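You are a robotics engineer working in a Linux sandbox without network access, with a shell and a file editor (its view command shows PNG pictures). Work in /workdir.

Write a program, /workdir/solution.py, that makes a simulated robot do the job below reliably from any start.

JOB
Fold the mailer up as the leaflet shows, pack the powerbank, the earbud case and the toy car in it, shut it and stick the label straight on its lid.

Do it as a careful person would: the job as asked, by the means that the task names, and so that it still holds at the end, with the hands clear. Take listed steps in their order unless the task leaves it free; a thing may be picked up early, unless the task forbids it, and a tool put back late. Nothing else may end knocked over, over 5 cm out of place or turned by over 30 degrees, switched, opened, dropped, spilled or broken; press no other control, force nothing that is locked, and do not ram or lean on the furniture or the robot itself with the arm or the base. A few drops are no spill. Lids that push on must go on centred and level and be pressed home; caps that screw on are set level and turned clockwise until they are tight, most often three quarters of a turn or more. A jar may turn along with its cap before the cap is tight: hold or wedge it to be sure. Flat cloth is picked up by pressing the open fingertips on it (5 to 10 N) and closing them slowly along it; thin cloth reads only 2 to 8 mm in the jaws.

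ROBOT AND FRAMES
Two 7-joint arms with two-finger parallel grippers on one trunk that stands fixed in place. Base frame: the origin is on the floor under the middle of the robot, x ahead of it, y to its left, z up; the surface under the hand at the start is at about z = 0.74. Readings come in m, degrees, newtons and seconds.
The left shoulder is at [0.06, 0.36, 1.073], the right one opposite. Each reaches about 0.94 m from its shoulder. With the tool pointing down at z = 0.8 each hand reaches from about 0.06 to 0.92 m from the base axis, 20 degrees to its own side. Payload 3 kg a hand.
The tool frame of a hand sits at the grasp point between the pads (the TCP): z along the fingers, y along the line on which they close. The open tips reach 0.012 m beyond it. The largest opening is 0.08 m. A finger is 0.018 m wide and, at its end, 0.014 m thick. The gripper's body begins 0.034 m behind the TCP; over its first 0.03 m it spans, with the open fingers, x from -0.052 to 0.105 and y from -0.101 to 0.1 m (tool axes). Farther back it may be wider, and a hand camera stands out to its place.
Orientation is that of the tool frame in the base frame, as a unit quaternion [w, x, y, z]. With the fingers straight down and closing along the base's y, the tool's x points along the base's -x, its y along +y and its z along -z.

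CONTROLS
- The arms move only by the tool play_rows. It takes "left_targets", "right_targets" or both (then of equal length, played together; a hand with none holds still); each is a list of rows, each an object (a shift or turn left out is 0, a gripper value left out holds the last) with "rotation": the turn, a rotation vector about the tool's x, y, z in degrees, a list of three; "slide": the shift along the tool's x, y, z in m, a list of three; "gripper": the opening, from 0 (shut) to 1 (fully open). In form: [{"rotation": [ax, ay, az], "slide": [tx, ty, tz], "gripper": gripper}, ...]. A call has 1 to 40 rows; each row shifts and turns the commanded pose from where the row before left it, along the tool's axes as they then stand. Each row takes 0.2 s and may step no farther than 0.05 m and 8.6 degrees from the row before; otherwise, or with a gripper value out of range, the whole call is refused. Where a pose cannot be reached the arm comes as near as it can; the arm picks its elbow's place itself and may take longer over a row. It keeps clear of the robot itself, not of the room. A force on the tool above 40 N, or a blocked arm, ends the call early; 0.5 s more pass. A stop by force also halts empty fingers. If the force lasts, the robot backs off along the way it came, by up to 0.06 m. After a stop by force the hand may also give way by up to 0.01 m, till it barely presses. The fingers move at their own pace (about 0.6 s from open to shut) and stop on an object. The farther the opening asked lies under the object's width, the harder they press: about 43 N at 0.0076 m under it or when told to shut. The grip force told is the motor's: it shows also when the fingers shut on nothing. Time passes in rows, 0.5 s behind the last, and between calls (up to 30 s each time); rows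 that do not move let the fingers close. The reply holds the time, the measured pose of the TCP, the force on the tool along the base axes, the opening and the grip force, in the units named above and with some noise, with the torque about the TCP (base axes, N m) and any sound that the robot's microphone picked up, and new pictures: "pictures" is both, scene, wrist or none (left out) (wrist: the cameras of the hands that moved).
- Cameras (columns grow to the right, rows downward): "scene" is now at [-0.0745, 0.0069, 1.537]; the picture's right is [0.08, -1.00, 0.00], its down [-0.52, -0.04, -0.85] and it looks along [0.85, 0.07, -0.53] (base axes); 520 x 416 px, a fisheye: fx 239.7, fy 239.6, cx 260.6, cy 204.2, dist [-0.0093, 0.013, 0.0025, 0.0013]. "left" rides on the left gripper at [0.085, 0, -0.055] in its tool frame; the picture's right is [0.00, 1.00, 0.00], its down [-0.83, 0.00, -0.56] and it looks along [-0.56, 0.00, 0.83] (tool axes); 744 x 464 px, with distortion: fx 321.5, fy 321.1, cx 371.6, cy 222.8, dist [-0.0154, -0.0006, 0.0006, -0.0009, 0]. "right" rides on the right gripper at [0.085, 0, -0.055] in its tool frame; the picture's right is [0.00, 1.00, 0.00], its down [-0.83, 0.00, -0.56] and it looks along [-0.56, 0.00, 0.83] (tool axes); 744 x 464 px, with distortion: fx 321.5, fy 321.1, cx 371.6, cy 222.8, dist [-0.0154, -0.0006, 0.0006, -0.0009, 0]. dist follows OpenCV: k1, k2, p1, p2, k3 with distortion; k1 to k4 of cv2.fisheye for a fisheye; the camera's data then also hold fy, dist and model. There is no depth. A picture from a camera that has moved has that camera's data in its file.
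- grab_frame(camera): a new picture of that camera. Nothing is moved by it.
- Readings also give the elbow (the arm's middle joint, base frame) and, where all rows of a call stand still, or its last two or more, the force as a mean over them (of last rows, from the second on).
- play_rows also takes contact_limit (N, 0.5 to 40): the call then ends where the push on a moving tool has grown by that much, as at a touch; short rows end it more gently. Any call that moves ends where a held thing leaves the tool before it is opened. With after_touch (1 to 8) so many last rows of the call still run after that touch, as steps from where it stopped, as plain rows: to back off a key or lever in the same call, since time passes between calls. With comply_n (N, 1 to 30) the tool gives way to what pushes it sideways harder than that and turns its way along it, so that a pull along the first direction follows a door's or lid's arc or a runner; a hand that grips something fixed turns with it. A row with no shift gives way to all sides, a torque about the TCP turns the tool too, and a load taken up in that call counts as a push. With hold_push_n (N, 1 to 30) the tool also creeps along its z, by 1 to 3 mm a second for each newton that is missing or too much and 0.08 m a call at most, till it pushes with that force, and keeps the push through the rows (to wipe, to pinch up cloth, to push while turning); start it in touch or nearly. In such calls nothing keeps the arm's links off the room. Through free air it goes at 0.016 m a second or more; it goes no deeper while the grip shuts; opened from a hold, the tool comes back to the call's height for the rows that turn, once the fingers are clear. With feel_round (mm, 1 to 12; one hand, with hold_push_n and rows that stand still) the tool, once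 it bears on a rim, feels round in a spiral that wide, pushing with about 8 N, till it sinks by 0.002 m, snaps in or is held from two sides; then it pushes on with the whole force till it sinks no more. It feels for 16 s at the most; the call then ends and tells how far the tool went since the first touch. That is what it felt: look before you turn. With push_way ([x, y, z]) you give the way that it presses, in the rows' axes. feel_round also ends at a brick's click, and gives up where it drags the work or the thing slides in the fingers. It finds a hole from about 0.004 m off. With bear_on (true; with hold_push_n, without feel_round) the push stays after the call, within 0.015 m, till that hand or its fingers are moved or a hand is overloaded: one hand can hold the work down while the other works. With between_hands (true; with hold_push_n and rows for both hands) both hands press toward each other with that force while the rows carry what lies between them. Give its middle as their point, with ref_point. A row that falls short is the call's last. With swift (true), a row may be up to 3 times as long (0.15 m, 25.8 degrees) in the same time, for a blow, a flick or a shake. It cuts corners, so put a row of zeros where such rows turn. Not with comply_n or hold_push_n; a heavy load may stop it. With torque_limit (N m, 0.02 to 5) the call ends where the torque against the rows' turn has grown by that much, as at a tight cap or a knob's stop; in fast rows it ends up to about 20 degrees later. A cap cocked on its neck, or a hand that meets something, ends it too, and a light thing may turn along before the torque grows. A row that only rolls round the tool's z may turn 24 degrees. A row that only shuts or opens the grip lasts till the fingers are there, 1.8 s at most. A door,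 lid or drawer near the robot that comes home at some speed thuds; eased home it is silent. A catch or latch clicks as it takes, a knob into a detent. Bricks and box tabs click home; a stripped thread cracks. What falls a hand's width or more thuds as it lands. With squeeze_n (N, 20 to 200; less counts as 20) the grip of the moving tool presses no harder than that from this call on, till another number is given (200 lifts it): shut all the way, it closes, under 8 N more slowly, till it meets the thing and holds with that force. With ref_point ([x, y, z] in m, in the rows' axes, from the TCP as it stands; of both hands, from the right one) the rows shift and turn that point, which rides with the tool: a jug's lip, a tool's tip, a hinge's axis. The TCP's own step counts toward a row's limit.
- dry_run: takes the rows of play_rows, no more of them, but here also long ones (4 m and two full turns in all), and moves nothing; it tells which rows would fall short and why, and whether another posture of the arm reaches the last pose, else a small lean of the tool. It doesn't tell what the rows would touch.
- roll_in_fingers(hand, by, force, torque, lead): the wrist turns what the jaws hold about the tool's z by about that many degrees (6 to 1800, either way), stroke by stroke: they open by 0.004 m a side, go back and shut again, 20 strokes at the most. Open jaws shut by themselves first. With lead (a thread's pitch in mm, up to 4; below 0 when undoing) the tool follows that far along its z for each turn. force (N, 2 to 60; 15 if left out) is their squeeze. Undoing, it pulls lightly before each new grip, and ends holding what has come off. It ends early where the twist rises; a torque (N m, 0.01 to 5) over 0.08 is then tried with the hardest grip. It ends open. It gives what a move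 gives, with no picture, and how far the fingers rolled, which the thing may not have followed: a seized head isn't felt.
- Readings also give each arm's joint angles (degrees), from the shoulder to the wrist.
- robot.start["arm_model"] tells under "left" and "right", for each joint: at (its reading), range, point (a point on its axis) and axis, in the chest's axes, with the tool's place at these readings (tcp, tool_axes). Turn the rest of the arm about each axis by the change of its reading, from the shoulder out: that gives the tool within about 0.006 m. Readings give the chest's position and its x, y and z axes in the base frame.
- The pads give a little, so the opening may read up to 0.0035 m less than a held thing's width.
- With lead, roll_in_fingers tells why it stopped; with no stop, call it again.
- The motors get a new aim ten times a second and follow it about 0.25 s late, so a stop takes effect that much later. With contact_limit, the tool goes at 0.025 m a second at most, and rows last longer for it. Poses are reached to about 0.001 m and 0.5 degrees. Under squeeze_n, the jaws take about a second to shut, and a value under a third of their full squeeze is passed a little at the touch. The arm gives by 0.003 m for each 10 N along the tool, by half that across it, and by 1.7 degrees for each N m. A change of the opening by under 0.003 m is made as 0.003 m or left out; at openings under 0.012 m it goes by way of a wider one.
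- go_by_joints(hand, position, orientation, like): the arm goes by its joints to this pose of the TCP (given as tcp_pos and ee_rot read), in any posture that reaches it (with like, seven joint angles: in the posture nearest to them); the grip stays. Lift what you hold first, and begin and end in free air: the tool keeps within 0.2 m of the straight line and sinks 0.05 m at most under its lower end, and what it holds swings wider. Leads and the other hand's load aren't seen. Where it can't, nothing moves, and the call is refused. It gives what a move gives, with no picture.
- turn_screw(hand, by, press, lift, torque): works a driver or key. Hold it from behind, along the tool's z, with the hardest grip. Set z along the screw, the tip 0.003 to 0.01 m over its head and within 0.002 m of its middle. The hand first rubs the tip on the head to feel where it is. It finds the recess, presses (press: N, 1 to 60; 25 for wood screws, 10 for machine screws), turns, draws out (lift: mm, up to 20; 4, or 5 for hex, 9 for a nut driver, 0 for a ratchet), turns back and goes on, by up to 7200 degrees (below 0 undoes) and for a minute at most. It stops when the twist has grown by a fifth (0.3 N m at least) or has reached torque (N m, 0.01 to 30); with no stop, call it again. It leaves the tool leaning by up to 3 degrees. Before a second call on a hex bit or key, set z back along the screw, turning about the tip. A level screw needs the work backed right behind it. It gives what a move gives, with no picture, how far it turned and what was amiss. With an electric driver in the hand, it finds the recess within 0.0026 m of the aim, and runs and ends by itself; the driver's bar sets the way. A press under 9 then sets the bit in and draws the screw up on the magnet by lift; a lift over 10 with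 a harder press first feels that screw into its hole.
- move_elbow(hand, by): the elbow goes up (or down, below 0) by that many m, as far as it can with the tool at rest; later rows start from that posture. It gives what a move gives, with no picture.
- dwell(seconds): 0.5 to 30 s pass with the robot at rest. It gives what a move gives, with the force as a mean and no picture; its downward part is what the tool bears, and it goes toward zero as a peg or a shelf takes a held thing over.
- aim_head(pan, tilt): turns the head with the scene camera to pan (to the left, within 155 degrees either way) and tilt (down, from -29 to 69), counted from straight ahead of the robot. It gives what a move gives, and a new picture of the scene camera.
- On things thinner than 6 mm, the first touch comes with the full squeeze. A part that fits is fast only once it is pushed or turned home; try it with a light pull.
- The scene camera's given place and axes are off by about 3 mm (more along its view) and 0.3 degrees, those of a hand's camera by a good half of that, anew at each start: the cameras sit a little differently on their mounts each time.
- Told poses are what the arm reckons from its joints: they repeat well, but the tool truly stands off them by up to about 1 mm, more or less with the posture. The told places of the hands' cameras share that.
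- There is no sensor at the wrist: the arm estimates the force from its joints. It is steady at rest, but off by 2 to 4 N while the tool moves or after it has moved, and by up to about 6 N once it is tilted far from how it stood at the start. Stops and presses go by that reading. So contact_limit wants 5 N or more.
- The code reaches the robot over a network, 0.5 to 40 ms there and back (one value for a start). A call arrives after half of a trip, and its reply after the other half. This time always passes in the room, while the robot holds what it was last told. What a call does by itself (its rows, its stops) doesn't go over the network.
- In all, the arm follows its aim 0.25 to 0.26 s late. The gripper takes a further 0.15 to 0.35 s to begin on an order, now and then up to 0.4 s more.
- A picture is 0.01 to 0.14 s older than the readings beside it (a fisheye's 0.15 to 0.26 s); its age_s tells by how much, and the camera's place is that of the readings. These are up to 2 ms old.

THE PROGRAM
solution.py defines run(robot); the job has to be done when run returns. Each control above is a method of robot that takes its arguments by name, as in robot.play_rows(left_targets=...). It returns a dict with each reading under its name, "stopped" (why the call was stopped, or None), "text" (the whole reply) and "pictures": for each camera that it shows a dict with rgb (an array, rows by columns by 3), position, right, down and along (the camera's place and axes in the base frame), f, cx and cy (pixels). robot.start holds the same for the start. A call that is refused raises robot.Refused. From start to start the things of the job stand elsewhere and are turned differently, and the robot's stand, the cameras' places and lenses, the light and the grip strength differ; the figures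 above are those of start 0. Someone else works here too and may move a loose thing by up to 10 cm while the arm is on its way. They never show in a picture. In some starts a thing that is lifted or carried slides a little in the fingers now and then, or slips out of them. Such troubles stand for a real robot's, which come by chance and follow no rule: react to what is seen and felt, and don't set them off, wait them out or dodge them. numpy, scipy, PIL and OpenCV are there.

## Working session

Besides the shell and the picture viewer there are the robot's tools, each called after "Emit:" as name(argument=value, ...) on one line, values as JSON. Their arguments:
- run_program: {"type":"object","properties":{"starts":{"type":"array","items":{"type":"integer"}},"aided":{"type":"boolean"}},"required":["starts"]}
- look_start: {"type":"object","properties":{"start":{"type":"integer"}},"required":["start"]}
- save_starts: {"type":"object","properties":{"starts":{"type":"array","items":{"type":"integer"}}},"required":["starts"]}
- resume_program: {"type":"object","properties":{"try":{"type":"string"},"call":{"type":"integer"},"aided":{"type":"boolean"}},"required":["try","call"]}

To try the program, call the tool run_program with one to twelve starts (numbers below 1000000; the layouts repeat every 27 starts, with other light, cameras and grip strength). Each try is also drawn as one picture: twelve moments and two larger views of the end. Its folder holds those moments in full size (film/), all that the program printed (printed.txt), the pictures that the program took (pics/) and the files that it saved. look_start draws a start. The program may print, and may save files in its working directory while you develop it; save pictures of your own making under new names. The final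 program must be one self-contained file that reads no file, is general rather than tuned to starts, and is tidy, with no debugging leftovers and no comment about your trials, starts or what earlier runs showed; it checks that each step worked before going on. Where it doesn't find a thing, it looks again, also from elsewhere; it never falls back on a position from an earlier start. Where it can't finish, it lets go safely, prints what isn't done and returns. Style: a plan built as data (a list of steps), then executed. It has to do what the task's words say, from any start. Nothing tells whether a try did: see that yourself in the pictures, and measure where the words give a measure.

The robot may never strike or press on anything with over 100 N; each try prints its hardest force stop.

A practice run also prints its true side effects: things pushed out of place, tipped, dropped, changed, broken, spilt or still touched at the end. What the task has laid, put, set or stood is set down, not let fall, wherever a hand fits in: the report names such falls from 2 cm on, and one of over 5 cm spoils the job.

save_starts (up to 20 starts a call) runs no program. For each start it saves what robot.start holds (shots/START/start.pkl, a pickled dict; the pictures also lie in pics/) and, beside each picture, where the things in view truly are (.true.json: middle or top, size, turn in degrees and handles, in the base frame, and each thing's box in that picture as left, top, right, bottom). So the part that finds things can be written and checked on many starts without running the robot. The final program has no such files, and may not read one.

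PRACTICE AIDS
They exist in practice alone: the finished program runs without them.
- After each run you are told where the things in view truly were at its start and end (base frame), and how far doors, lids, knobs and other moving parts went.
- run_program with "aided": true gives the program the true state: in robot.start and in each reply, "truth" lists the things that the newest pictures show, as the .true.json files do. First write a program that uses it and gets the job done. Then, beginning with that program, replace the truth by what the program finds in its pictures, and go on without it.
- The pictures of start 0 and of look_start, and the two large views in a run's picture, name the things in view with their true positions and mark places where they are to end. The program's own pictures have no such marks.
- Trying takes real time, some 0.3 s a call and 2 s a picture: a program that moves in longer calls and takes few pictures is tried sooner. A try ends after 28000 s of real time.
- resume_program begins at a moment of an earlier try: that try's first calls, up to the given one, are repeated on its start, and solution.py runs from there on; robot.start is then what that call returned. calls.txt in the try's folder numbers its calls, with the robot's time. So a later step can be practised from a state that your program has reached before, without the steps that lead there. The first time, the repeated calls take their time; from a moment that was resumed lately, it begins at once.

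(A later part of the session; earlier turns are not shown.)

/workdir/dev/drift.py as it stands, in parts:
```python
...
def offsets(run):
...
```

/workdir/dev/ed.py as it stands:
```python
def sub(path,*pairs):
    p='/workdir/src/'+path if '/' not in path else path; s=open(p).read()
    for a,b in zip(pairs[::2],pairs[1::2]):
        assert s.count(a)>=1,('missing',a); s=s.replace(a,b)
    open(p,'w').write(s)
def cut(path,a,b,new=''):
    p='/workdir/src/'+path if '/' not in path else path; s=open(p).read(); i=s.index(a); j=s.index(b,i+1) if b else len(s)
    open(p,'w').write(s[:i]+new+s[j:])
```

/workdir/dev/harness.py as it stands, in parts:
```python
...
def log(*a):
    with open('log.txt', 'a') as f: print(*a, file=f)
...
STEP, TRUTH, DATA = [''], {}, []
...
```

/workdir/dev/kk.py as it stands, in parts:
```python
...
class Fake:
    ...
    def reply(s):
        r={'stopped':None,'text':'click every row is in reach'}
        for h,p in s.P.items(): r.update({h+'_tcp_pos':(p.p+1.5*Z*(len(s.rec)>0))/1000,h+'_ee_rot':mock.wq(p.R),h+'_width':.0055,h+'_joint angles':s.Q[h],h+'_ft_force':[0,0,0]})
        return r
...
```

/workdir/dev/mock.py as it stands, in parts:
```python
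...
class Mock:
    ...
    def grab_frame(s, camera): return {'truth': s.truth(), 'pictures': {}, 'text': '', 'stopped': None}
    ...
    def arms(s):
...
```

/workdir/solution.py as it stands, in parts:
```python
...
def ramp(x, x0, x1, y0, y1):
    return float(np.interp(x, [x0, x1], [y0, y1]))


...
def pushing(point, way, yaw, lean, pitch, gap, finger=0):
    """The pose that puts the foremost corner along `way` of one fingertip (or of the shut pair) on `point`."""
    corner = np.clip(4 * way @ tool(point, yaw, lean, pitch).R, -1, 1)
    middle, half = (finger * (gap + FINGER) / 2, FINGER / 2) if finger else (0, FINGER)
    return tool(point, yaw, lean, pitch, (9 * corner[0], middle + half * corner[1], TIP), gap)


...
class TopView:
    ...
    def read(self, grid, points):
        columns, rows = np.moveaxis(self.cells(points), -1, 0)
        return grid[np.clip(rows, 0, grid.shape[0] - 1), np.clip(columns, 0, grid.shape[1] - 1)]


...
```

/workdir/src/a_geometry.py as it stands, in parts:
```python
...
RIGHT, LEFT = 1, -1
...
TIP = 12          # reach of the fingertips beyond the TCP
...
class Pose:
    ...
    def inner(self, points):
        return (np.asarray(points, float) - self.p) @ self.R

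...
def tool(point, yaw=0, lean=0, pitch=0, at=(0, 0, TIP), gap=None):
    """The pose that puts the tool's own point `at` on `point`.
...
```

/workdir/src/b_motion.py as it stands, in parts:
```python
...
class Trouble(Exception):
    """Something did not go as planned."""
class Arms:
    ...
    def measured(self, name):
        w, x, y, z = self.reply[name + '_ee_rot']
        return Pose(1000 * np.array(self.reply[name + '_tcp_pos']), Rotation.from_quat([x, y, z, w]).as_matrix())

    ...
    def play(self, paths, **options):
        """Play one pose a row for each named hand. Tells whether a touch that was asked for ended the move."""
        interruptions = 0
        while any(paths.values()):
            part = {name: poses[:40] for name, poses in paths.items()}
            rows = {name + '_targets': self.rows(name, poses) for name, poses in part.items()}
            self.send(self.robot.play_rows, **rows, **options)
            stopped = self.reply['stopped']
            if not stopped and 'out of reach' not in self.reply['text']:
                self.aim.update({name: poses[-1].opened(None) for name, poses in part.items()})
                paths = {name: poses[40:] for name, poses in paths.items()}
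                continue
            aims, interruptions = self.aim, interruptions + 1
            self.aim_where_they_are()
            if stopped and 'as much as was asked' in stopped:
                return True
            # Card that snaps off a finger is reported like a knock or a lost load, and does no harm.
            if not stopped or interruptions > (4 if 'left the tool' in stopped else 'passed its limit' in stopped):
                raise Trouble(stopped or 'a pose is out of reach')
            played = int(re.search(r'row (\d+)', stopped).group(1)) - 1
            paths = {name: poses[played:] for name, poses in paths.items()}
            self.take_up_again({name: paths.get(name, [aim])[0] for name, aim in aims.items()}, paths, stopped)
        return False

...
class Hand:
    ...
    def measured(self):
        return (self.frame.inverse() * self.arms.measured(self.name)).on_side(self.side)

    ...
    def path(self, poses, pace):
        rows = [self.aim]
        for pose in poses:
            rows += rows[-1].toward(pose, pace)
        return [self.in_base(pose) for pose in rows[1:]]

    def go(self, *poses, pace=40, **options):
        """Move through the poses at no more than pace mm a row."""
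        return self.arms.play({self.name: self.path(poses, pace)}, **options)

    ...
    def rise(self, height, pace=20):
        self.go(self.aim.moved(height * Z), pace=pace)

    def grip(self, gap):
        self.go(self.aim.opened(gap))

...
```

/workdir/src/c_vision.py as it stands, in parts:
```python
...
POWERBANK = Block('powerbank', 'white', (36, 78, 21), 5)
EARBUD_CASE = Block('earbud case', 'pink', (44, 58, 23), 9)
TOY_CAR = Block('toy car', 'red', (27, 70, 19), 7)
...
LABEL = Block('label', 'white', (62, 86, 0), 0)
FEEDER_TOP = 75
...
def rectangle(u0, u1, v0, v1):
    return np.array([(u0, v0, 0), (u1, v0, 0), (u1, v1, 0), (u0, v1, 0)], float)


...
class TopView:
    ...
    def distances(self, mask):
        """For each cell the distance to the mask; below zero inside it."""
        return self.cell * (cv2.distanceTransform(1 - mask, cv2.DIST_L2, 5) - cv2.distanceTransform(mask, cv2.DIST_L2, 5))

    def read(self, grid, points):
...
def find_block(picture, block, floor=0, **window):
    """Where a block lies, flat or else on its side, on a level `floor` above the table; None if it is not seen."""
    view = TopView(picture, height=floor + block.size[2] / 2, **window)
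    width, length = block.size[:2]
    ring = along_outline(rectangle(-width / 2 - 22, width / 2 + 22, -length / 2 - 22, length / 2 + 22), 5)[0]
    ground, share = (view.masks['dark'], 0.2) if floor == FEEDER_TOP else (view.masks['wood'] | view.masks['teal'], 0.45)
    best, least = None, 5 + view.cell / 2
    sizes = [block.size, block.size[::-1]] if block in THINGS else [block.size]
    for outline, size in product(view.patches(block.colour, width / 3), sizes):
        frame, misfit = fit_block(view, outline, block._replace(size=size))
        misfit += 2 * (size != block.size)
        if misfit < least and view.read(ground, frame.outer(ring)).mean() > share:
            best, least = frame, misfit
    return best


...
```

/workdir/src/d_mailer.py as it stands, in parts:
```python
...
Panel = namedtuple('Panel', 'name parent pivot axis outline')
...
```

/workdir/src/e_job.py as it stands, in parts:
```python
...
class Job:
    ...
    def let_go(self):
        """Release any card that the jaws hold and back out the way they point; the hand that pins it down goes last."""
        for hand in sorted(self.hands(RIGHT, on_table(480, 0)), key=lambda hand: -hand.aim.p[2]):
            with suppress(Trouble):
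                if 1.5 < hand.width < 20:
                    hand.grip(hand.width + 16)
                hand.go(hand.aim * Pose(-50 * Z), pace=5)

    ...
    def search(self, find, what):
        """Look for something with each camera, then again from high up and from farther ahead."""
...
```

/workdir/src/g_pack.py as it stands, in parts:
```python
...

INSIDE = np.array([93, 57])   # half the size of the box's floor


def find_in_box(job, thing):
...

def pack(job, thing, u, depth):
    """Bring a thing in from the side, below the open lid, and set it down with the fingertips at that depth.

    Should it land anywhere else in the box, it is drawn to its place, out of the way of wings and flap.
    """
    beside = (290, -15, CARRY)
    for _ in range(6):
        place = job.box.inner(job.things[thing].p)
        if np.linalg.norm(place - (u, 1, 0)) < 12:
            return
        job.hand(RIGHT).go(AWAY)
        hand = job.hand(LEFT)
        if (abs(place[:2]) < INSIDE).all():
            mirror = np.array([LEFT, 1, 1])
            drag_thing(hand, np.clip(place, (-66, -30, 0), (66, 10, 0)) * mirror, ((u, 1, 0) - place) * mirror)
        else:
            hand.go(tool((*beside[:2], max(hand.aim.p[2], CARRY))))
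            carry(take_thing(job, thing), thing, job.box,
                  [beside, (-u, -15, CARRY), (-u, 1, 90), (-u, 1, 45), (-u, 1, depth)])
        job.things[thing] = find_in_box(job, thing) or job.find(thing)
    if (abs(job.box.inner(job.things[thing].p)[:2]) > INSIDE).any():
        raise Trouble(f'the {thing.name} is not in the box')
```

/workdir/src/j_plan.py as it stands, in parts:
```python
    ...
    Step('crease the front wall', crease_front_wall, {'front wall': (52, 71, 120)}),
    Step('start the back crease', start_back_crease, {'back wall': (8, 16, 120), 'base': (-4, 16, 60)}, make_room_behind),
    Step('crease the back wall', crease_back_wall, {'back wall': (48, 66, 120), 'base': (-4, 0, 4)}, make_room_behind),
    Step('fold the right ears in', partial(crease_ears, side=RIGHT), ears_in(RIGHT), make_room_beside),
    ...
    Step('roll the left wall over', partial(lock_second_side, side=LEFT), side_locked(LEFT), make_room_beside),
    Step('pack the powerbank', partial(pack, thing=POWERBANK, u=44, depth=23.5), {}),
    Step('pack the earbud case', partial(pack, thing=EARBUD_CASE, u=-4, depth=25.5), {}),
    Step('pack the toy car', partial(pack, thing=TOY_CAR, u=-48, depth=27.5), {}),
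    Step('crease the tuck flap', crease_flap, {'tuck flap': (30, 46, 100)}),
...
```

```bash
cd /workdir && cat > dev/x.py <<'EOF'

def where(job, t):
    TRUTH.clear(); job.eyes.robot.grab_frame(camera='left'); x = TRUTH.get(t.name)
    if not x: job.eyes.robot.grab_frame(camera='scene'); x = TRUTH.get(t.name)
    h = job.hand(LEFT)
    log('   ', t.name, x and (job.box.inner(np.array(x['centre']) * 1000), x['yaw'], x.get('tilt')), 'tips', h.measured.p - TIP * Z, 'w%.1f' % h.width, np.array(job.arms.reply['left_ft_force']), 'call', job.arms.robot.n)
def regrip(job):
    for t, u in ((POWERBANK, 44), (EARBUD_CASE, -4), (TOY_CAR, -48)):
        hand = job.hand(LEFT)
        hand.go(tool((-u, -15, 200), gap=t.size[0] + 10), tool((-u, 1, 90)), tool((-u, 1, 40)))
        hand.go(tool((-u, 1, 12)), pace=2, contact_limit=7); where(job, t)
        hand.rise(1); hand.grip(0); where(job, t); hand.rise(10, pace=3); where(job, t); hand.rise(-8, pace=3); hand.grip(t.size[0] + 6); hand.rise(80)
EOF
./build vision=1 truth=0 extra=dev/x.py from=069_start1024:261 plan="PLAN[:]=steps('pack the p','pack the t')+[Step('regrip',regrip)]" setup="job.room.edge=316"
```

```text
(no output)
```

Emit:
resume_program(try="069_start1024", call=261, aided=true)

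```text
start 1024: the program ran to its end; ended at 705 s after 135 calls; force stops 0; side effects: none; picture: runs/078_start1024/film.png
truly, at the start (base frame, m): mailer middle [0.426, 0.036, 0.741], turned -91.0 degrees; powerbank middle [0.519, 0.449, 0.75], turned 143.0 degrees; mailer inside top [0.43, 0.036, 0.743], turned -91.0 degrees; earbud case middle [0.543, 0.284, 0.751], turned 46.0 degrees; toy car middle [0.377, 0.463, 0.752], turned 3.0 degrees; label middle [0.57, -0.261, 0.815], turned -58.0 degrees; mailer right back ear middle [0.513, -0.092, 0.741], turned to 0.0 degrees (shut 90.0, open 0.0); mailer right outer wall middle [0.424, -0.099, 0.741], turned to -0.0 degrees (shut 90.0, open 0.0); mailer right wall top middle [0.423, -0.134, 0.741], turned to 0.0 degrees (shut 90.0, open 0.0); mailer back wall middle [0.516, 0.034, 0.741], turned to -0.0 degrees (shut 90.0, open 0.0); mailer right lid wing middle [0.604, -0.083, 0.741], turned to 0.0 degrees (shut 90.0, open 0.0); mailer right inner wall middle [0.422, -0.168, 0.741], turned to 0.0 degrees (shut 90.0, open 0.0); mailer right front ear middle [0.335, -0.089, 0.741], turned to -0.0 degrees (shut 90.0, open 0.0); mailer lid middle [0.605, 0.033, 0.741], turned to -0.0 degrees (shut 90.0, open 0.0); mailer left inner wall middle [0.429, 0.24, 0.741], turned to 0.0 degrees (shut 90.0, open 0.0); mailer front wall middle [0.336, 0.037, 0.741], turned to -0.0 degrees (shut 90.0, open 0.0)
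truly, at the end (base frame, m): mailer middle [0.519, 0.155, 0.741], turned -91.0 degrees; powerbank middle [0.514, 0.11, 0.753], turned 179.0 degrees; mailer inside top [0.523, 0.155, 0.743], turned -91.0 degrees; earbud case middle [0.517, 0.158, 0.754], turned 0.0 degrees; toy car middle [0.518, 0.201, 0.755], turned 2.0 degrees; label middle [0.57, -0.261, 0.815], turned -58.0 degrees; mailer lid middle [0.58, 0.154, 0.862], turned to -0.4 degrees (shut 90.0, open 0.0); mailer left wall top middle [0.52, 0.255, 0.805], turned to 86.2 degrees (shut 90.0, open 0.0); mailer left lid wing middle [0.58, 0.27, 0.863], turned to 1.2 degrees (shut 90.0, open 0.0); mailer left inner wall middle [0.52, 0.251, 0.774], turned to 93.1 degrees (shut 90.0, open 0.0); mailer left outer wall middle [0.52, 0.259, 0.773], turned to 89.6 degrees (shut 90.0, open 0.0); mailer left front ear middle [0.486, 0.255, 0.772], turned to 89.5 degrees (shut 90.0, open 0.0); mailer left back ear middle [0.553, 0.255, 0.772], turned to 89.5 degrees (shut 90.0, open 0.0); mailer tuck flap middle [0.58, 0.154, 0.947], turned to 1.3 degrees (shut 90.0, open 0.0); mailer back wall middle [0.578, 0.154, 0.773], turned to 89.3 degrees (shut 90.0, open 0.0); mailer front wall middle [0.459, 0.156, 0.773], turned to 89.2 degrees (shut 90.0, open 0.0)
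truly, parts that move: mailer right back ear turns from 90 (shut) to 0 (open) degrees: 0 at the start, 0 to 89.5 on the way, 89.5 at the end; mailer right outer wall turns from 90 (shut) to 0 (open) degrees: -0 at the start, -0 to 89.6 on the way, 89.6 at the end; mailer right wall top turns from 90 (shut) to 0 (open) degrees: 0 at the start, 0 to 80.7 on the way, 80.7 at the end; mailer back wall turns from 90 (shut) to 0 (open) degrees: -0 at the start, -0 to 89.3 on the way, 89.3 at the end; mailer right lid wing turns from 90 (shut) to 0 (open) degrees: 0 at the start, 0 to 0 on the way, 0 at the end; mailer right inner wall turns from 90 (shut) to 0 (open) degrees: 0 at the start, 0 to 98.5 on the way, 98.5 at the end; mailer right front ear turns from 90 (shut) to 0 (open) degrees: -0 at the start, -0 to 89.5 on the way, 89.5 at the end; mailer lid turns from 90 (shut) to 0 (open) degrees: -0 at the start, -0.4 to -0 on the way, -0.4 at the end
```

```bash
cd /workdir && ./logs 70 170 | grep -v "   err\|   seen"
```

```text
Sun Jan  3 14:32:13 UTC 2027
#### 078_start1024
== pack the powerbank call 261 t531
== pack the earbud case call 283 t561
  ! 292 play_rows ['heard: thud', 'stopped in row 5 (left hand): the held thing left the tool; the commanded pose is now the measured one']
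  ! 310 play_rows ['stopped in row 4 (left hand): the held thing left the tool; the commanded pose is now the measured one']
== pack the toy car call 341 t638
== regrip call 363 t669
  ! 365 play_rows ["stopped in row 10 (left hand): the force on the tool changed by as much as was asked; the commanded pose now lies on the row's line, as far along as t
    powerbank (array([43.7, -3.9, 13. ]), 179.0, 0) tips [-44.9   2.   26.6] w46.1 [ 0.  -0.1  3.4] call 366
    powerbank (array([43.7, -3.9, 13. ]), 179.0, 0) tips [-44.3   1.4  27.5] w0.0 [ 0.1 -0.9  1.6] call 369
    powerbank (array([43.7, -3.9, 13. ]), 179.0, 0) tips [-44.6   1.1  37.2] w0.0 [ 0.1 -0.4  0.7] call 371
  ! 376 play_rows ["stopped in row 9 (left hand): the force on the tool changed by as much as was asked; the commanded pose now lies on the row's line, as far along as th
    earbud case (array([-4.3, -1.4, 14. ]), 0.0, 0) tips [ 4.7  0.2 27. ] w54.4 [-0.3  0.4  2.2] call 377
    earbud case (array([-4.3, -1.4, 14. ]), 0.0, 0) tips [ 4.8  0.3 28.5] w0.0 [-0.3  1.3  1.2] call 380
    earbud case (array([-4.3, -1.4, 14. ]), 0.0, 0) tips [ 4.6  0.4 37.8] w0.0 [0.5 0.2 0.9] call 382
  ! 387 play_rows ["stopped in row 9 (left hand): the force on the tool changed by as much as was asked; the commanded pose now lies on the row's line, as far along as th
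    toy car (array([-47.4,  -0.8,  15. ]), 2.0, 0) tips [47.4  1.4 26.2] w36.9 [-0.7 -0.1  1.8] call 388
    toy car (array([-47.4,  -0.8,  15. ]), 2.0, 0) tips [47.9  0.6 27.5] w0.0 [-0.9 -0.1  0.7] call 391
    toy car (array([-47.4,  -0.8,  15. ]), 2.0, 0) tips [47.5  0.4 37.4] w0.0 [-0.1  1.  -0.3] call 393
END
```

```bash
cd /workdir && python3 - <<'EOF'
import sys; sys.path.insert(0,'dev')
from ed import *
sub('g_pack.py',"INSIDE = np.array([93, 57])   # half the size of the box's floor\n","INSIDE = np.array([93, 57])   # half the size of the box's floor\nDEEPEST = 26.5                # height of the fingertips when the hand's body is down on the walls\n",
"def pack(job, thing, u, depth):","def pack(job, thing, u):","set it down with the fingertips at that depth.","lower it to its place as far as the hand fits in.","(-u, 1, depth)","(-u, 1, DEEPEST)")
sub('j_plan.py',", depth=23.5","",", depth=25.5","",", depth=27.5","")
EOF
sed -n '140,$p' src/f_fold.py; cat src/h_shut.py
```

```text
    hold_down(holder, 215, 0, 22, gap=74, above=80)
    hand.follow(under_lid, [*sweep(30, 120, 3), *sweep(123, 137, 2)], pace=12)
    hand.follow(under_lid, sweep(133, 48, 5), pace=20)
    hand.go(under_lid(48, out=90))
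    hand.go(tool((260, 60, 180)))
    holder.rise(100)


def on_ear(end, wall, ear, reach=43):
    """A point low on an ear's outer face, and the way in which the ear is pushed there."""
    up, inward = np.array([0, end * cosd(wall), sind(wall)]), np.array([0, -end * sind(wall), cosd(wall)])
    way = cosd(ear) * inward - sind(ear) * X
    return np.array([100, 59 * end, MID]) + 17 * up + reach * (cosd(ear) * X + sind(ear) * inward) - MID * way, way


def crease_ears(job, side):
    """Fold both ears of one side flat onto their walls, so that they come to rest at right angles."""
    def at_back_ear(ear, yields=7):
        point, way = on_ear(BACK, job.angles['back wall'] + yields * cosd(ear), ear, ramp(ear, 0, 60, 48, 43))
        if not yields:
            return pushing(point, way, 0, 6, 0, 44, -1)
        return pushing(point, way, ramp(ear, 35, 125, 90, 0), ramp(ear, 30, 100, 25, 6), ramp(ear, 0, 90, 20, 0), 44, -1)

    def at_front_ear(ear, yields=9):
        point, way = on_ear(FRONT, job.angles['front wall'] + yields * cosd(ear), ear)
        return pushing(point, way, 0, 20, ramp(ear, 30, 90, -10, 0), 0)

    hand, holder = job.hands(side)
    hold_down(holder, 200, 0, 22, lean=8, gap=74)
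    hand.go(at_back_ear(0).moved((25, 0, 90)), at_back_ear(-20).moved((25, 0, 5)))
    hand.go(at_back_ear(-20).moved((4, 0, 0)), pace=15)
    hand.follow(at_back_ear, sweep(-10, 171, 5), pace=8)
    hand.follow(partial(at_back_ear, yields=0), sweep(162, 70, 10), pace=15)
    hand.rise(90, pace=15)
    hand.go(at_front_ear(-40).moved(90 * Z), at_front_ear(-40).moved(55 * Z))
    hand.go(at_front_ear(-40), at_front_ear(-20), pace=15)
    hand.follow(at_front_ear, sweep(-15, 171, 5), pace=8)
    hand.follow(partial(at_front_ear, yields=0), sweep(162, 65, 10), pace=15)
    hand.rise(90, pace=15)
    holder.rise(60)


def on_side_panel(wall, roll, reach):
    """A point on the underside of a side panel's inner wall, and the way in which it is pushed there."""
    def ray(angle):
        return np.array([cosd(angle), 0, sind(angle)])

    way = ray(wall + roll + 90)
    ridge = np.array([103, 0, MID]) + 63 * ray(wall) + 7 * ray(wall + roll / 2)
    return ridge + reach * ray(wall + roll) - MID * way, way


def under_side_panel(wall, roll=0, out=0):
    return tool(on_side_panel(wall, roll, 61)[0] + (out, -38, 0), -90, 45, at=(9, 47, -5), gap=OPEN)


def behind_side_panel(wall, roll=12, reach=45):
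    point, way = on_side_panel(wall, roll, reach)
    lean = ramp(wall, 45, 90, 45, 14) - ramp(roll, 12, 80, 0, 14)
    return pushing(point + Y * ramp(wall, 45, 80, -38, 0), way, ramp(wall, 45, 88, -90, 0), lean, 0, OPEN, 1)


def wait_beside_panel(hand):
    hand.go(BESIDE, under_side_panel(45, out=70), under_side_panel(14, out=28))


def raise_flat_panel(hand, holder, top):
    """Tip the held box back, slip a finger under the side panel, set the box down and bring the panel up."""
    tipped = partial(holder.aim.turned, np.array([0, 59, 0]), -X)
    holder.follow(tipped, sweep(0, 16, 2))
    hand.go(under_side_panel(14, out=3), pace=10)
    holder.follow(tipped, sweep(16, -0.5, 1.5))
    hand.go(*[under_side_panel(a, ramp(a, 13, 30, 0, 12)) for a in sweep(14, 35, 3)],
            *map(behind_side_panel, sweep(39, top, 3)), pace=8)


def crease_side_wall(job, side):
    """Fold a side panel up once; it then stays high enough to be caught without tipping the box."""
    hand, holder = job.hands(side)
    grip = front_grip(24, lean=-8)
    wait_beside_panel(hand)
    angle = take_front_wall(job, holder, grip)
    holder.follow(grip, sweep(angle, angle + 5, 3))
    raise_flat_panel(hand, holder, 87)
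    hand.go(*[behind_side_panel(a, ramp(a, 40, 87, 0, 12)) for a in sweep(84, 32, 4)],
            under_side_panel(28, out=40), pace=12)
    leave_front_wall(holder, grip, angle + 5)
    hand.go(under_side_panel(45, out=70), BESIDE)


def over_inner_wall(roll):
    """Open jaws astride the side wall, one fingertip steering the inner wall down into the box."""
    def ray(angle):
        return np.array([-sind(angle), 0, cosd(angle)])

    ridge = np.array([103, 0, 63 + MID]) + 7 * ray(np.interp(roll, [90, 135, 155, 178], [70, 100, 100, 68]))
    point = ridge + 45 * ray(roll) + MID * ray(roll - 90)
    lean = np.interp(roll, [100, 150, 160, 180], [0, 15, 15, 0])
    gap = (ramp(roll, 100, 135, 130, 105) - point[0] + 17.5 * sind(lean)) / cosd(lean) + max(0, 26 * sind(lean) - 2)
    gap = min(gap, OPEN)
    return tool(point, 0, -lean, at=(0, gap / 2, TIP), gap=gap)


def roll_over(hand):
    """Roll the upright side panel over the ears, squeeze it double and push its tabs into their slots."""
    astride, both_in = over_inner_wall(180).opened(None).moved(2 * Z), hand.arms.clicks + 2
    hand.follow(lambda roll: behind_side_panel(91, roll, np.interp(roll, [12, 80, 90], [45, 53, 51])),
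                sweep(15, 90, 5), pace=8)
    hand.follow(over_inner_wall, sweep(93, 150, 3))
    hand.go(*map(over_inner_wall, sweep(152, 176, 2)), astride.opened(DOUBLE_WALL - 1.4))
    for depth in (10, 11.5, 13):
        # Under a light grip the fingers slide down until the hand bears on the ridge; leaning in rolls that down.
        low = astride.moved(-depth * Z)
        hand.pinch(7, 13)
        hand.grip(DOUBLE_WALL - 0.7)
        hand.go(low, pace=0.7)
        if hand.arms.clicks < both_in:
            hand.follow(partial(low.turned, low.p, -Y), sweep(0.5, 6, 0.5))
        if hand.arms.clicks >= both_in:
            hand.grip(40)
            hand.rise(120)
            return
        hand.go(astride, pace=2)
    raise Trouble('the tabs have not clicked into their slots')


def on_ears(wall, lift=0, out=0):
    """Open jaws that reach in level from the side; the rear finger lies on the highest corner of the back ear."""
    radius, angle = 64.85 + lift, wall + 27.6
    point = np.array([101 + out, 59 + radius * cosd(angle), MID + radius * sind(angle)])
    return tool(point, -90, 90, at=(-9, 34.5, 8), gap=58).turned(point, Z, -9).turned(point, Y, -1)


def lock_first_side(job, side):
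    """One hand keeps front and back wall upright by the far ears, while the other rolls its side wall over."""
    hand, holder = job.hands(side)
    grip, leaning = front_grip(30), job.angles['back wall']
    # The walls stay a little short of upright, so that the side panel passes the lid's wing.
    upright = 85
    holder.go(tool((215, -20, 140), 0, 10, gap=58), on_ears(upright, 30, 70))
    angle = take_front_wall(job, hand, grip)
    hand.follow(partial(grip, height=51.5), sweep(angle, upright + 1, 3.5))
    holder.go(on_ears(leaning, 14, 25), on_ears(leaning, 6), pace=10)
    holder.go(on_ears(leaning, -2.5), pace=1.2)
    holder.follow(partial(on_ears, lift=-2.5), sweep(leaning, upright, 1.5))
    holder.rise(-1)
    leave_front_wall(hand, grip, upright)
    wait_beside_panel(hand)
    if holder.measured.p[2] - holder.aim.p[2] < 1:
        raise Trouble('the ears have slipped from under the fingers')
    hand.go(under_side_panel(16))
    hand.go(*map(under_side_panel, sweep(16, 34, 3)),
            *[behind_side_panel(a, ramp(a, 40, 87, 0, 12)) for a in sweep(39, 90, 3)], pace=8)
    holder.rise(-1.5)
    roll_over(hand)
    holder.go(on_ears(upright, 10), on_ears(upright, 30, 70), pace=15)
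    holder.go(BESIDE)


def lock_second_side(job, side):
    hand, holder = job.hands(side)
    grip = front_grip(72, lean=36, depth=53)
    wait_beside_panel(hand)
    angle = take_front_wall(job, holder, grip)
    raise_flat_panel(hand, holder, 90)
    roll_over(hand)
    leave_front_wall(holder, grip, angle)


# ---------------------------------------------------------------------------------- shutting the lid

LID_CREASE = np.array([0, 60, 63 + MID])
FLAP_CREASE = LID_CREASE + 114.5 * Z


def crease_flap(job):
    """Pinch the tuck flap from the side and turn it forward."""
    def on_flap(angle, gap=0, out=0):
        pose = tool(FLAP_CREASE + (78 + out, 0, 42 + 0.3 * out), -90, 84, at=(0, 0, 0), gap=gap)
        pose = pose.turned(FLAP_CREASE, X, angle).moved(-Z * ramp(angle, 0, 10, 0, 1.2))
        return pose.turned(LID_CREASE, X, job.lid_tilt + ramp(angle, 0, 15, 0, 9))

    hand = job.hand(RIGHT)
    hand.go(tool((250, 0, 220), 0, 20), on_flap(0, 50, 50))
    hand.go(on_flap(0, 50), pace=20)
    hand.pinch()
    hand.follow(on_flap, sweep(4, 92, 4))
    hand.follow(on_flap, sweep(92, 47, 5))
    hand.grip(24)
    hand.go(on_flap(45, 24, 50), tool((250, 0, 220), 0, 20))


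def on_wing(angle, height, reach):
    """A point on the outer face of a wing of the upright lid."""
    along, outward = np.array([cosd(angle), -sind(angle), 0]), np.array([sind(angle), cosd(angle), 0])
    return LID_CREASE + (92, -0.5, height) + reach * along + MID * outward


def crease_wing(job, side):
    """Curl a wing forward with one finger while the other backs the lid; the other hand holds the box."""
    def curling(angle, out=0, lid_yields=0):
        edge = ramp(angle, 85, 95, FINGER, 0)
        point = on_wing(angle, 78, 36 + edge)
        gap = LID_CREASE[1] - point[1] + ramp(angle, 90, 115, 17.5, 2.5) if angle > 90 else 54
        forward = np.interp(angle, [0, 20, 50, 95], [0, lid_yields, lid_yields, 0])
        return tool(point + (out, -forward, 0), -90, 75, at=(9, -gap / 2 - edge, TIP), gap=gap)

    def on_side_wall(w):
        return tool((100, -38 - 0.15 * (w - 44), w), pitch=-12, at=(0, 0, 0), gap=34)

    hand, holder = job.hands(side)
    away = tool((230, -60, 150), gap=34)
    holder.go(away, on_side_wall(110), on_side_wall(75))
    holder.go(on_side_wall(44), pace=10)
    holder.pinch(5, 14)
    hand.go(tool((260, 20, 220), 0, 20), tool((240, 90, 200), -45, 30), curling(-20, 50), curling(-20))
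    hand.follow(partial(curling, lid_yields=10), sweep(-10, 104, 5))
    hand.go(*map(curling, sweep(96, 32, 8)), curling(25, 50), tool((250, 30, 200), -15, 30))
    holder.grip(34)
    holder.go(on_side_wall(100), away)


def tuck_wings(job):
    """Squeeze both wings in and bring the lid half down, until they are caught between the side walls."""
    def on_lid(wing, lid=0, back=0, gap=52):
        point = on_wing(wing, 80, 36)
        pose = tool(point, -90, 90, at=(0, -gap / 2, TIP + back), gap=gap)
        return pose.turned(point, Z, 18).turned(point, X, 53).turned(LID_CREASE, X, lid)

    def both(poses):
        together(hands, [poses, poses])

    hands = job.hands(RIGHT)
    away = tool((240, 40, 190), -15, 30)
    both([away, on_lid(30, back=50, gap=62)])
    both([on_lid(30, back=back, gap=62) for back in (30, 10, 0)])
    both([on_lid(wing, gap=62) for wing in sweep(34, 98, 4.3)])
    both([on_lid(98)])
    both([on_lid(98, lid) for lid in sweep(2, 50, 2.3)])
    both([on_lid(wing, 50) for wing in sweep(95, 78, 3.5)])
    both([on_lid(78, 50, back, 75) for back in (0, 3, 6, 10, 20, 40, 60, 80)])
    both([on_lid(78, 50, 100).moved(40 * Z), away])


def shut_lid(job):
    """Bend the flap in between two fingers, lead it behind the front wall and press the lid home."""
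    def ray(angle):
        return np.array([0, -sind(angle), cosd(angle)])

    def on_lid(lid):
        return crease + 80 * ray(lid) + MID * ray(lid - 90)

    def pressing(lid):
        return tool(on_lid(lid), 90, at=(0, -30, TIP), gap=60)

    def bending(lid, flap=50):
        on_flap = crease + 114.5 * ray(lid) + 33 * ray(lid + flap) + MID * ray(lid + flap - 90)
        span = on_flap - on_lid(lid)
        pitch, gap = np.degrees(np.arctan2(span[2], -span[1])), np.linalg.norm(span)
        return tool(on_flap, 90, 0, min(pitch, 16), (0, gap / 2, TIP), gap)

    def behind_box(v, back=0):
        point = np.array([64, v, 56])
        return tool(point, -90, 76, at=(9, -FINGER, TIP + back), gap=0).turned(point, Z, 20)

    hand, backstop = job.hands(RIGHT)
    crease, ajar = np.array([-15, 59, 63 + MID]), min(job.lid_tilt, 64)
    low = max(ajar, 50)
    backstop.go(tool((240, 60, 150), -45, 30, gap=0), behind_box(80, 60), behind_box(70))
    backstop.go(behind_box(59), pace=3)
    hand.go(bending(ajar).moved(40 * Z), bending(ajar).moved(12 * Z))
    hand.follow(bending, sweep(ajar, low, 2), pace=6)
    hand.follow(lambda flap: bending(ramp(flap, 75, 95, low, 50), flap), sweep(52, 111, 2.9))
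    for flap in (114, 120, 126):
        hand.go(bending(50, flap), pace=2)
        if not hand.go(*[bending(lid, flap) for lid in sweep(51, 66, 1)], contact_limit=10):
            break
    else:
        raise Trouble('the flap keeps landing on the front wall')
    hand.go(bending(70, 108), pace=2)
    hand.follow(lambda t: bending(70 + 6 * t, 108 - 40 * t), sweep(0.1, 1, 0.1))
    backstop.go(behind_box(70), behind_box(80, 80), tool((240, 60, 150), -45, 30))
    hand.follow(pressing, (80, 88, 91), pace=1.5)
    hand.go(pressing(93), pace=1)
    hand.follow(pressing, sweep(90, 72, 2))
    hand.rise(60)
```

```bash
cd /workdir && cat src/d_mailer.py; ./build final; awk 'length>120 {print FILENAME": "FNR": "length}' src/*.py; python3 -m pyflakes solution.py 2>&1 | head; python3 - <<'EOF'
import re,ast
s=open('/workdir/solution.py').read(); t=ast.parse(s)
names={n.name for n in ast.walk(t) if isinstance(n,(ast.FunctionDef,ast.ClassDef))}|{x.id for n in ast.walk(t) if isinstance(n,ast.Assign) for g in n.targets for x in ast.walk(g) if isinstance(x,ast.Name)}|{a.name for n in t.body if isinstance(n,(ast.Import,ast.ImportFrom)) for a in n.names}
print([n for n in names if len(re.findall(r'\b'+n+r'\b',s))<2], len(s.split('\n')))
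for f in ast.walk(t):
    if isinstance(f,ast.FunctionDef):
        used={x.id for x in ast.walk(f) if isinstance(x,ast.Name) and isinstance(x.ctx,ast.Load)}
        un=[a.arg for a in f.args.args if a.arg not in used and a.arg!='self']+[x.id for x in ast.walk(f) if isinstance(x,ast.Name) and isinstance(x.ctx,ast.Store) and x.id not in used and x.id!='_']
        if un: print(f.name,un)
EOF
```

```text
# -------------------------------------------------------------------------------- seeing the mailer

Panel = namedtuple('Panel', 'name parent pivot axis outline')
Rim = namedtuple('Rim', 'points ways outward creased')


def list_panels():
    """The panels of the flat blank. Each folds up about `axis` through `pivot`; the base may tip over its back edge."""
    def shape(corners, side=1, end=1):
        return np.array([(side * u, end * v, 0) for u, v in corners], float)

    ear = [(100, 62), (155, 62), (155, 103.5), (130, 116.5), (100, 119)]
    wing = [(92, 126), (106, 130), (119, 136), (130, 145), (139, 156), (144, 166), (146, 175), (146, 212), (92, 230)]
    flap = [(87, 236.5), (87, 273.5), (81, 287.5), (67, 293.5)]
    panels = [Panel('base', None, 59 * Y, -X, rectangle(-103, 103, -59, 59))]
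    for end, name in END.items():
        panels += [Panel(f'{name} wall', 'base', 59 * end * Y, end * X, rectangle(-100, 100, 59 * end, 122 * end))]
        panels += [Panel(f'{SIDE[side]} {name} ear', f'{name} wall', 100 * side * X, -side * Y, shape(ear, side, end))
                   for side in SIDE]
    panels += [Panel('lid', 'back wall', 122 * Y, X, rectangle(-92, 92, 122, 236.5)),
               Panel('tuck flap', 'lid', 236.5 * Y, X, np.vstack([shape(flap), shape(flap[::-1], LEFT)]))]
    for side, name in SIDE.items():
        out, axis = side * X, -side * Y
        panels += [
            Panel(f'{name} lid wing', 'lid', 92 * out, axis, shape(wing, side)),
            Panel(f'{name} outer wall', 'base', 103 * out, axis, rectangle(103 * side, 166 * side, -60.5, 60.5)),
            Panel(f'{name} wall top', f'{name} outer wall', 166 * out, axis, rectangle(166 * side, 173 * side, -56, 56)),
            Panel(f'{name} inner wall', f'{name} wall top', 173 * out, axis,
                  shape([(173, -56), (234, -53), (234, 53), (173, 56)], side))]
    return panels


def covers(panel, points):
    """Which of these points of the flat blank lie on the panel."""
    sides = np.cross(np.roll(panel.outline, -1, 0) - panel.outline, points[:, None] - panel.outline)[..., 2]
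    return (sides > 0).all(1) | (sides < 0).all(1)


def rim_of(panel):
    points, ways = along_outline(panel.outline, 7)
    outward = facing(np.cross(ways, Z), points - panel.outline.mean(0))
    return Rim(points, ways, outward, np.any([covers(other, points + 0.7 * outward) for other in PANELS], 0))


PANELS = list_panels()
RIMS = [rim_of(panel) for panel in PANELS]
CREASES = [panel.name for panel in PANELS]


def find_blank(picture):
    """Roughly where the flat blank lies, or None."""
    view, reach = TopView(picture, cell=8, half=(640, 800)), 40
    teal, fits = view.masks['teal'].astype(np.float32), []
    for yaw in range(-180, 180, 2):
        stamp = np.zeros((2 * reach + 1, 2 * reach + 1), np.float32)
        for panel in PANELS:
            corners = (panel.outline @ rot(Z, yaw).T)[:, :2] / view.cell + reach
            cv2.fillConvexPoly(stamp, np.round(16 * corners).astype(np.int32), 1, shift=4)
        _, match, _, corner = cv2.minMaxLoc(cv2.matchTemplate(teal, stamp, cv2.TM_CCOEFF_NORMED))
        fits.append((match, *view.places(np.array(corner) + reach), yaw))
    match, *place = max(fits)
    return on_table(*place) if match > 0.75 else None


def panel_poses(shape):
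    """Where each panel is. A shape is an array of the mailer's x, y and yaw and the angles of all creases."""
    poses = {None: on_table(*shape[:3]).moved(MID * Z)}
    for panel, angle in zip(PANELS, shape[3:]):
        poses[panel.name] = poses[panel.parent] * Pose((0, 0, 0)).turned(panel.pivot, panel.axis, angle)
    return [poses[name] for name in CREASES]


def movable(shape):
    """Which numbers of a shape a fit may change: flat creases stay flat."""
    return [index for index, value in enumerate(shape) if index < 3 or value]


def silhouette(picture, poses, coarse=1):
    return picture.painted([pose.outer(panel.outline) for panel, pose in zip(PANELS, poses)], coarse)


def match_silhouette(pictures, shapes, stiffness):
    """Shift each of these shapes until it covers what is teal, then bend the one that does so best."""
    def worth(shape):
        poses = panel_poses(shape)
        return sum((silhouette(picture, poses, 3) * vote).sum() for picture, vote in zip(pictures, votes))

    def improved(shape, indices, steps):
        best = worth(shape)
        for step, index, sign in product(steps, indices, (1, -1)):
            while True:
                trial = shape + sign * step * units[index]
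                trial[3:] = np.clip(trial[3:], 0, 175)
                value = worth(trial)
                if value <= best + stiffness[index] * (12 + step):
                    break
                shape, best = trial, value
        return shape

    votes, units = [picture.votes[::3, ::3] for picture in pictures], np.diag([1, 1, 0.4] + [1] * len(CREASES))
    placed = max((improved(shape, range(3), (48, 16, 6, 16, 6, 2)) for shape in shapes), key=worth)
    return improved(placed, movable(placed), (5, 2, 5, 14, 40, 14, 5, 2))


def expected_edges(picture, poses):
    """Points at which the picture should turn from teal to another colour: panel, place on it, pixel and normal."""
    eye, card, edges = picture.pose.p, silhouette(picture, poses), []
    for index, (pose, rim) in enumerate(zip(poses, RIMS)):
        sight = unit(pose.inner(eye) - rim.points)
        across = facing(unit(np.cross(rim.ways, sight)), rim.outward)
        places = rim.points + MID * np.where(rim.creased[:, None], across, np.sign(sight[:, 2:]) * Z)
        pixels, normals = image_normals(picture, pose.outer(places), rim.ways @ pose.R.T)
        normals = facing(normals, picture.project(pose.outer(places + across)) - pixels)
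        cut_shows = ~rim.creased & ((sight * rim.outward).sum(1) > 0.38)
        keep = ((sample(card, pixels + 3 * normals) == 0) | cut_shows) & (abs(sight[:, 2]) > 0.1)
        keep &= (sample(card, pixels - 3 * normals) > 0) & (sample(picture.in_view, pixels) > 0)
        edges.append([part[keep] for part in (np.full(len(keep), index), places, pixels, normals, pose.outer(places))])
    *edges, points = map(np.concatenate, zip(*edges))
    keep = np.ones(len(points), bool)
    for panel, pose in zip(PANELS, poses):
        start, rays = pose.inner(points), unit(eye - points) @ pose.R
        distance = -start[:, 2] / (rays[:, 2] + 1e-9)
        keep &= (distance < 1) | ~covers(panel, start + distance[:, None] * rays)
    return [part[keep] for part in edges]


def match_edges(pictures, shape, stiffness, calibrate=False):
    """Refine a shape on the edges in the pictures. Gives it with the share of edges that are where they should be.

    With `calibrate`, the seats of the cameras on the hands are fitted as well.
    """
    def unpack(fit):
        if calibrate:
            for picture in pictures:
                seat = fit[len(free):].reshape(2, 6)[int(picture.camera == 'right')]
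                picture.mount = Pose(seat[:3], rot(seat[3:], 0.1))
        return shape + fit[:len(free)] @ np.eye(len(shape))[free]

    def misses(fit):
        poses = panel_poses(unpack(fit))
        p, R = np.array([pose.p for pose in poses]), np.array([pose.R for pose in poses])
        return np.concatenate([
            ((picture.project(p[index] + np.einsum('nij,nj->ni', R[index], places)) - pixels) * normals).sum(1)
            for picture, index, places, pixels, normals in found])

    def cost(fit, scale):
        miss = misses(fit)
        return np.append(np.sign(miss) * scale * np.sqrt(np.log1p((miss / scale) ** 2)), weights * fit)

    free = movable(shape)
    weights = np.append(0.25 * stiffness[free] + 0.01, [1.5] * 12 * calibrate)
    fit = np.zeros(len(weights))
    for reach in (9, 5, 2.5, 2):
        poses, found, expected = panel_poses(unpack(fit)), [], 1
        for picture in pictures:
            index, places, pixels, normals = expected_edges(picture, poses)
            image = cv2.GaussianBlur(40.0 * (picture.votes > 0), (0, 0), 1) if reach > 3 else picture.tealness
            offsets, falls = falling_edges(image, pixels, normals, reach)
            found.append([picture] + [part[falls > 6] for part in (index, places, pixels + offsets[:, None] * normals, normals)])
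            expected += len(index)
        fit = least_squares(cost, fit, args=(reach / 3,), max_nfev=12, x_scale='jac').x
    return unpack(fit), (abs(misses(fit)) < 1.5).sum() / max(expected, 40)


src/c_vision.py: 164: 122
src/c_vision.py: 193: 121
src/d_mailer.py: 27: 121
src/d_mailer.py: 159: 129
src/f_fold.py: 161: 121
src/j_plan.py: 30: 122
python3.13: No module named pyflakes
['__mul__', 'numpy'] 1793
```

```bash
cd /workdir && python3 - <<'EOF'
import sys; sys.path.insert(0,'dev')
from ed import *
sub('c_vision.py',"""        return self.cell * (cv2.distanceTransform(1 - mask, cv2.DIST_L2, 5) - cv2.distanceTransform(mask, cv2.DIST_L2, 5))
""","""        outside, inside = (cv2.distanceTransform(area, cv2.DIST_L2, 5) for area in (1 - mask, mask))
        return self.cell * (outside - inside)
""","""    ground, share = (view.masks['dark'], 0.2) if floor == FEEDER_TOP else (view.masks['wood'] | view.masks['teal'], 0.45)
""","""    ground, share = (view.masks['dark'], 0.2) if block is LABEL else (view.masks['wood'] | view.masks['teal'], 0.45)
""")
sub('d_mailer.py',"""            Panel(f'{name} wall top', f'{name} outer wall', 166 * out, axis, rectangle(166 * side, 173 * side, -56, 56)),
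""","""            Panel(f'{name} wall top', f'{name} outer wall', 166 * out, axis,
                  rectangle(166 * side, 173 * side, -56, 56)),
""","""            found.append([picture] + [part[falls > 6] for part in (index, places, pixels + offsets[:, None] * normals, normals)])
""","""            edges = pixels + offsets[:, None] * normals
            found.append([picture] + [part[falls > 6] for part in (index, places, edges, normals)])
""")
sub('f_fold.py',"""        return pushing(point, way, ramp(ear, 35, 125, 90, 0), ramp(ear, 30, 100, 25, 6), ramp(ear, 0, 90, 20, 0), 44, -1)
""","""        yaw, lean, pitch = ramp(ear, 35, 125, 90, 0), ramp(ear, 30, 100, 25, 6), ramp(ear, 0, 90, 20, 0)
        return pushing(point, way, yaw, lean, pitch, 44, -1)
""")
sub('j_plan.py',"""start_back_crease, {'back wall': (8, 16, 120)""","""start_back_crease,
         {'back wall': (8, 16, 120)""")
sub('b_motion.py',"""            if not stopped or interruptions > (4 if 'left the tool' in stopped else 'passed its limit' in stopped):
                raise Trouble(stopped or 'a pose is out of reach')
            played = int(re.search(r'row (\\d+)', stopped).group(1)) - 1
            paths = {name: poses[played:] for name, poses in paths.items()}
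""","""            row = re.search(r'row (\\d+)', stopped or '')
            if not row or interruptions > (4 if 'left the tool' in stopped else 'passed its limit' in stopped):
                raise Trouble(stopped or 'a pose is out of reach')
            paths = {name: poses[int(row.group(1)) - 1:] for name, poses in paths.items()}
""")
sub('e_job.py',"Release any card that the jaws hold and back out the way they point; the hand that pins it down goes last.","Release what the jaws hold and back out the way they point; a hand that pins the card down goes last.","1.5 < hand.width < 20","1.5 < hand.width < 50")
EOF
./build final; awk 'length>120 {print FILENAME": "FNR": "length}' src/*.py; grep -n "^# ---" solution.py | awk '{print length($0)-index($0,":")}' | tr '\n' ' '; rm -rf src_bak_074; cp -r src src_bak_079; python3 -c "print([2997+k for k in (7,9,22,0,2,4,5,8,11,14,18,23)], 2997%27)"
```

```text
101 101 101 100 99 102 102 100 101 101 101 101 101 [3004, 3006, 3019, 2997, 2999, 3001, 3002, 3005, 3008, 3011, 3015, 3020] 0
```

```bash
cd /workdir && python3 - <<'EOF'
import re,glob
for f in glob.glob('src/*.py'):
    s=open(f).read(); open(f,'w').write(re.sub(r'(?m)^# -{10,} (.*)$',lambda m:'# '+'-'*(117-len(m[1]))+' '+m[1],s))
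EOF
./build final
sed -n '342,345p' runs/074_start2005/calls.txt
```

```text
342 669.5 s play_rows
343 673.2 s play_rows
344 674.5 s play_rows
345 677.3 s play_rows
```

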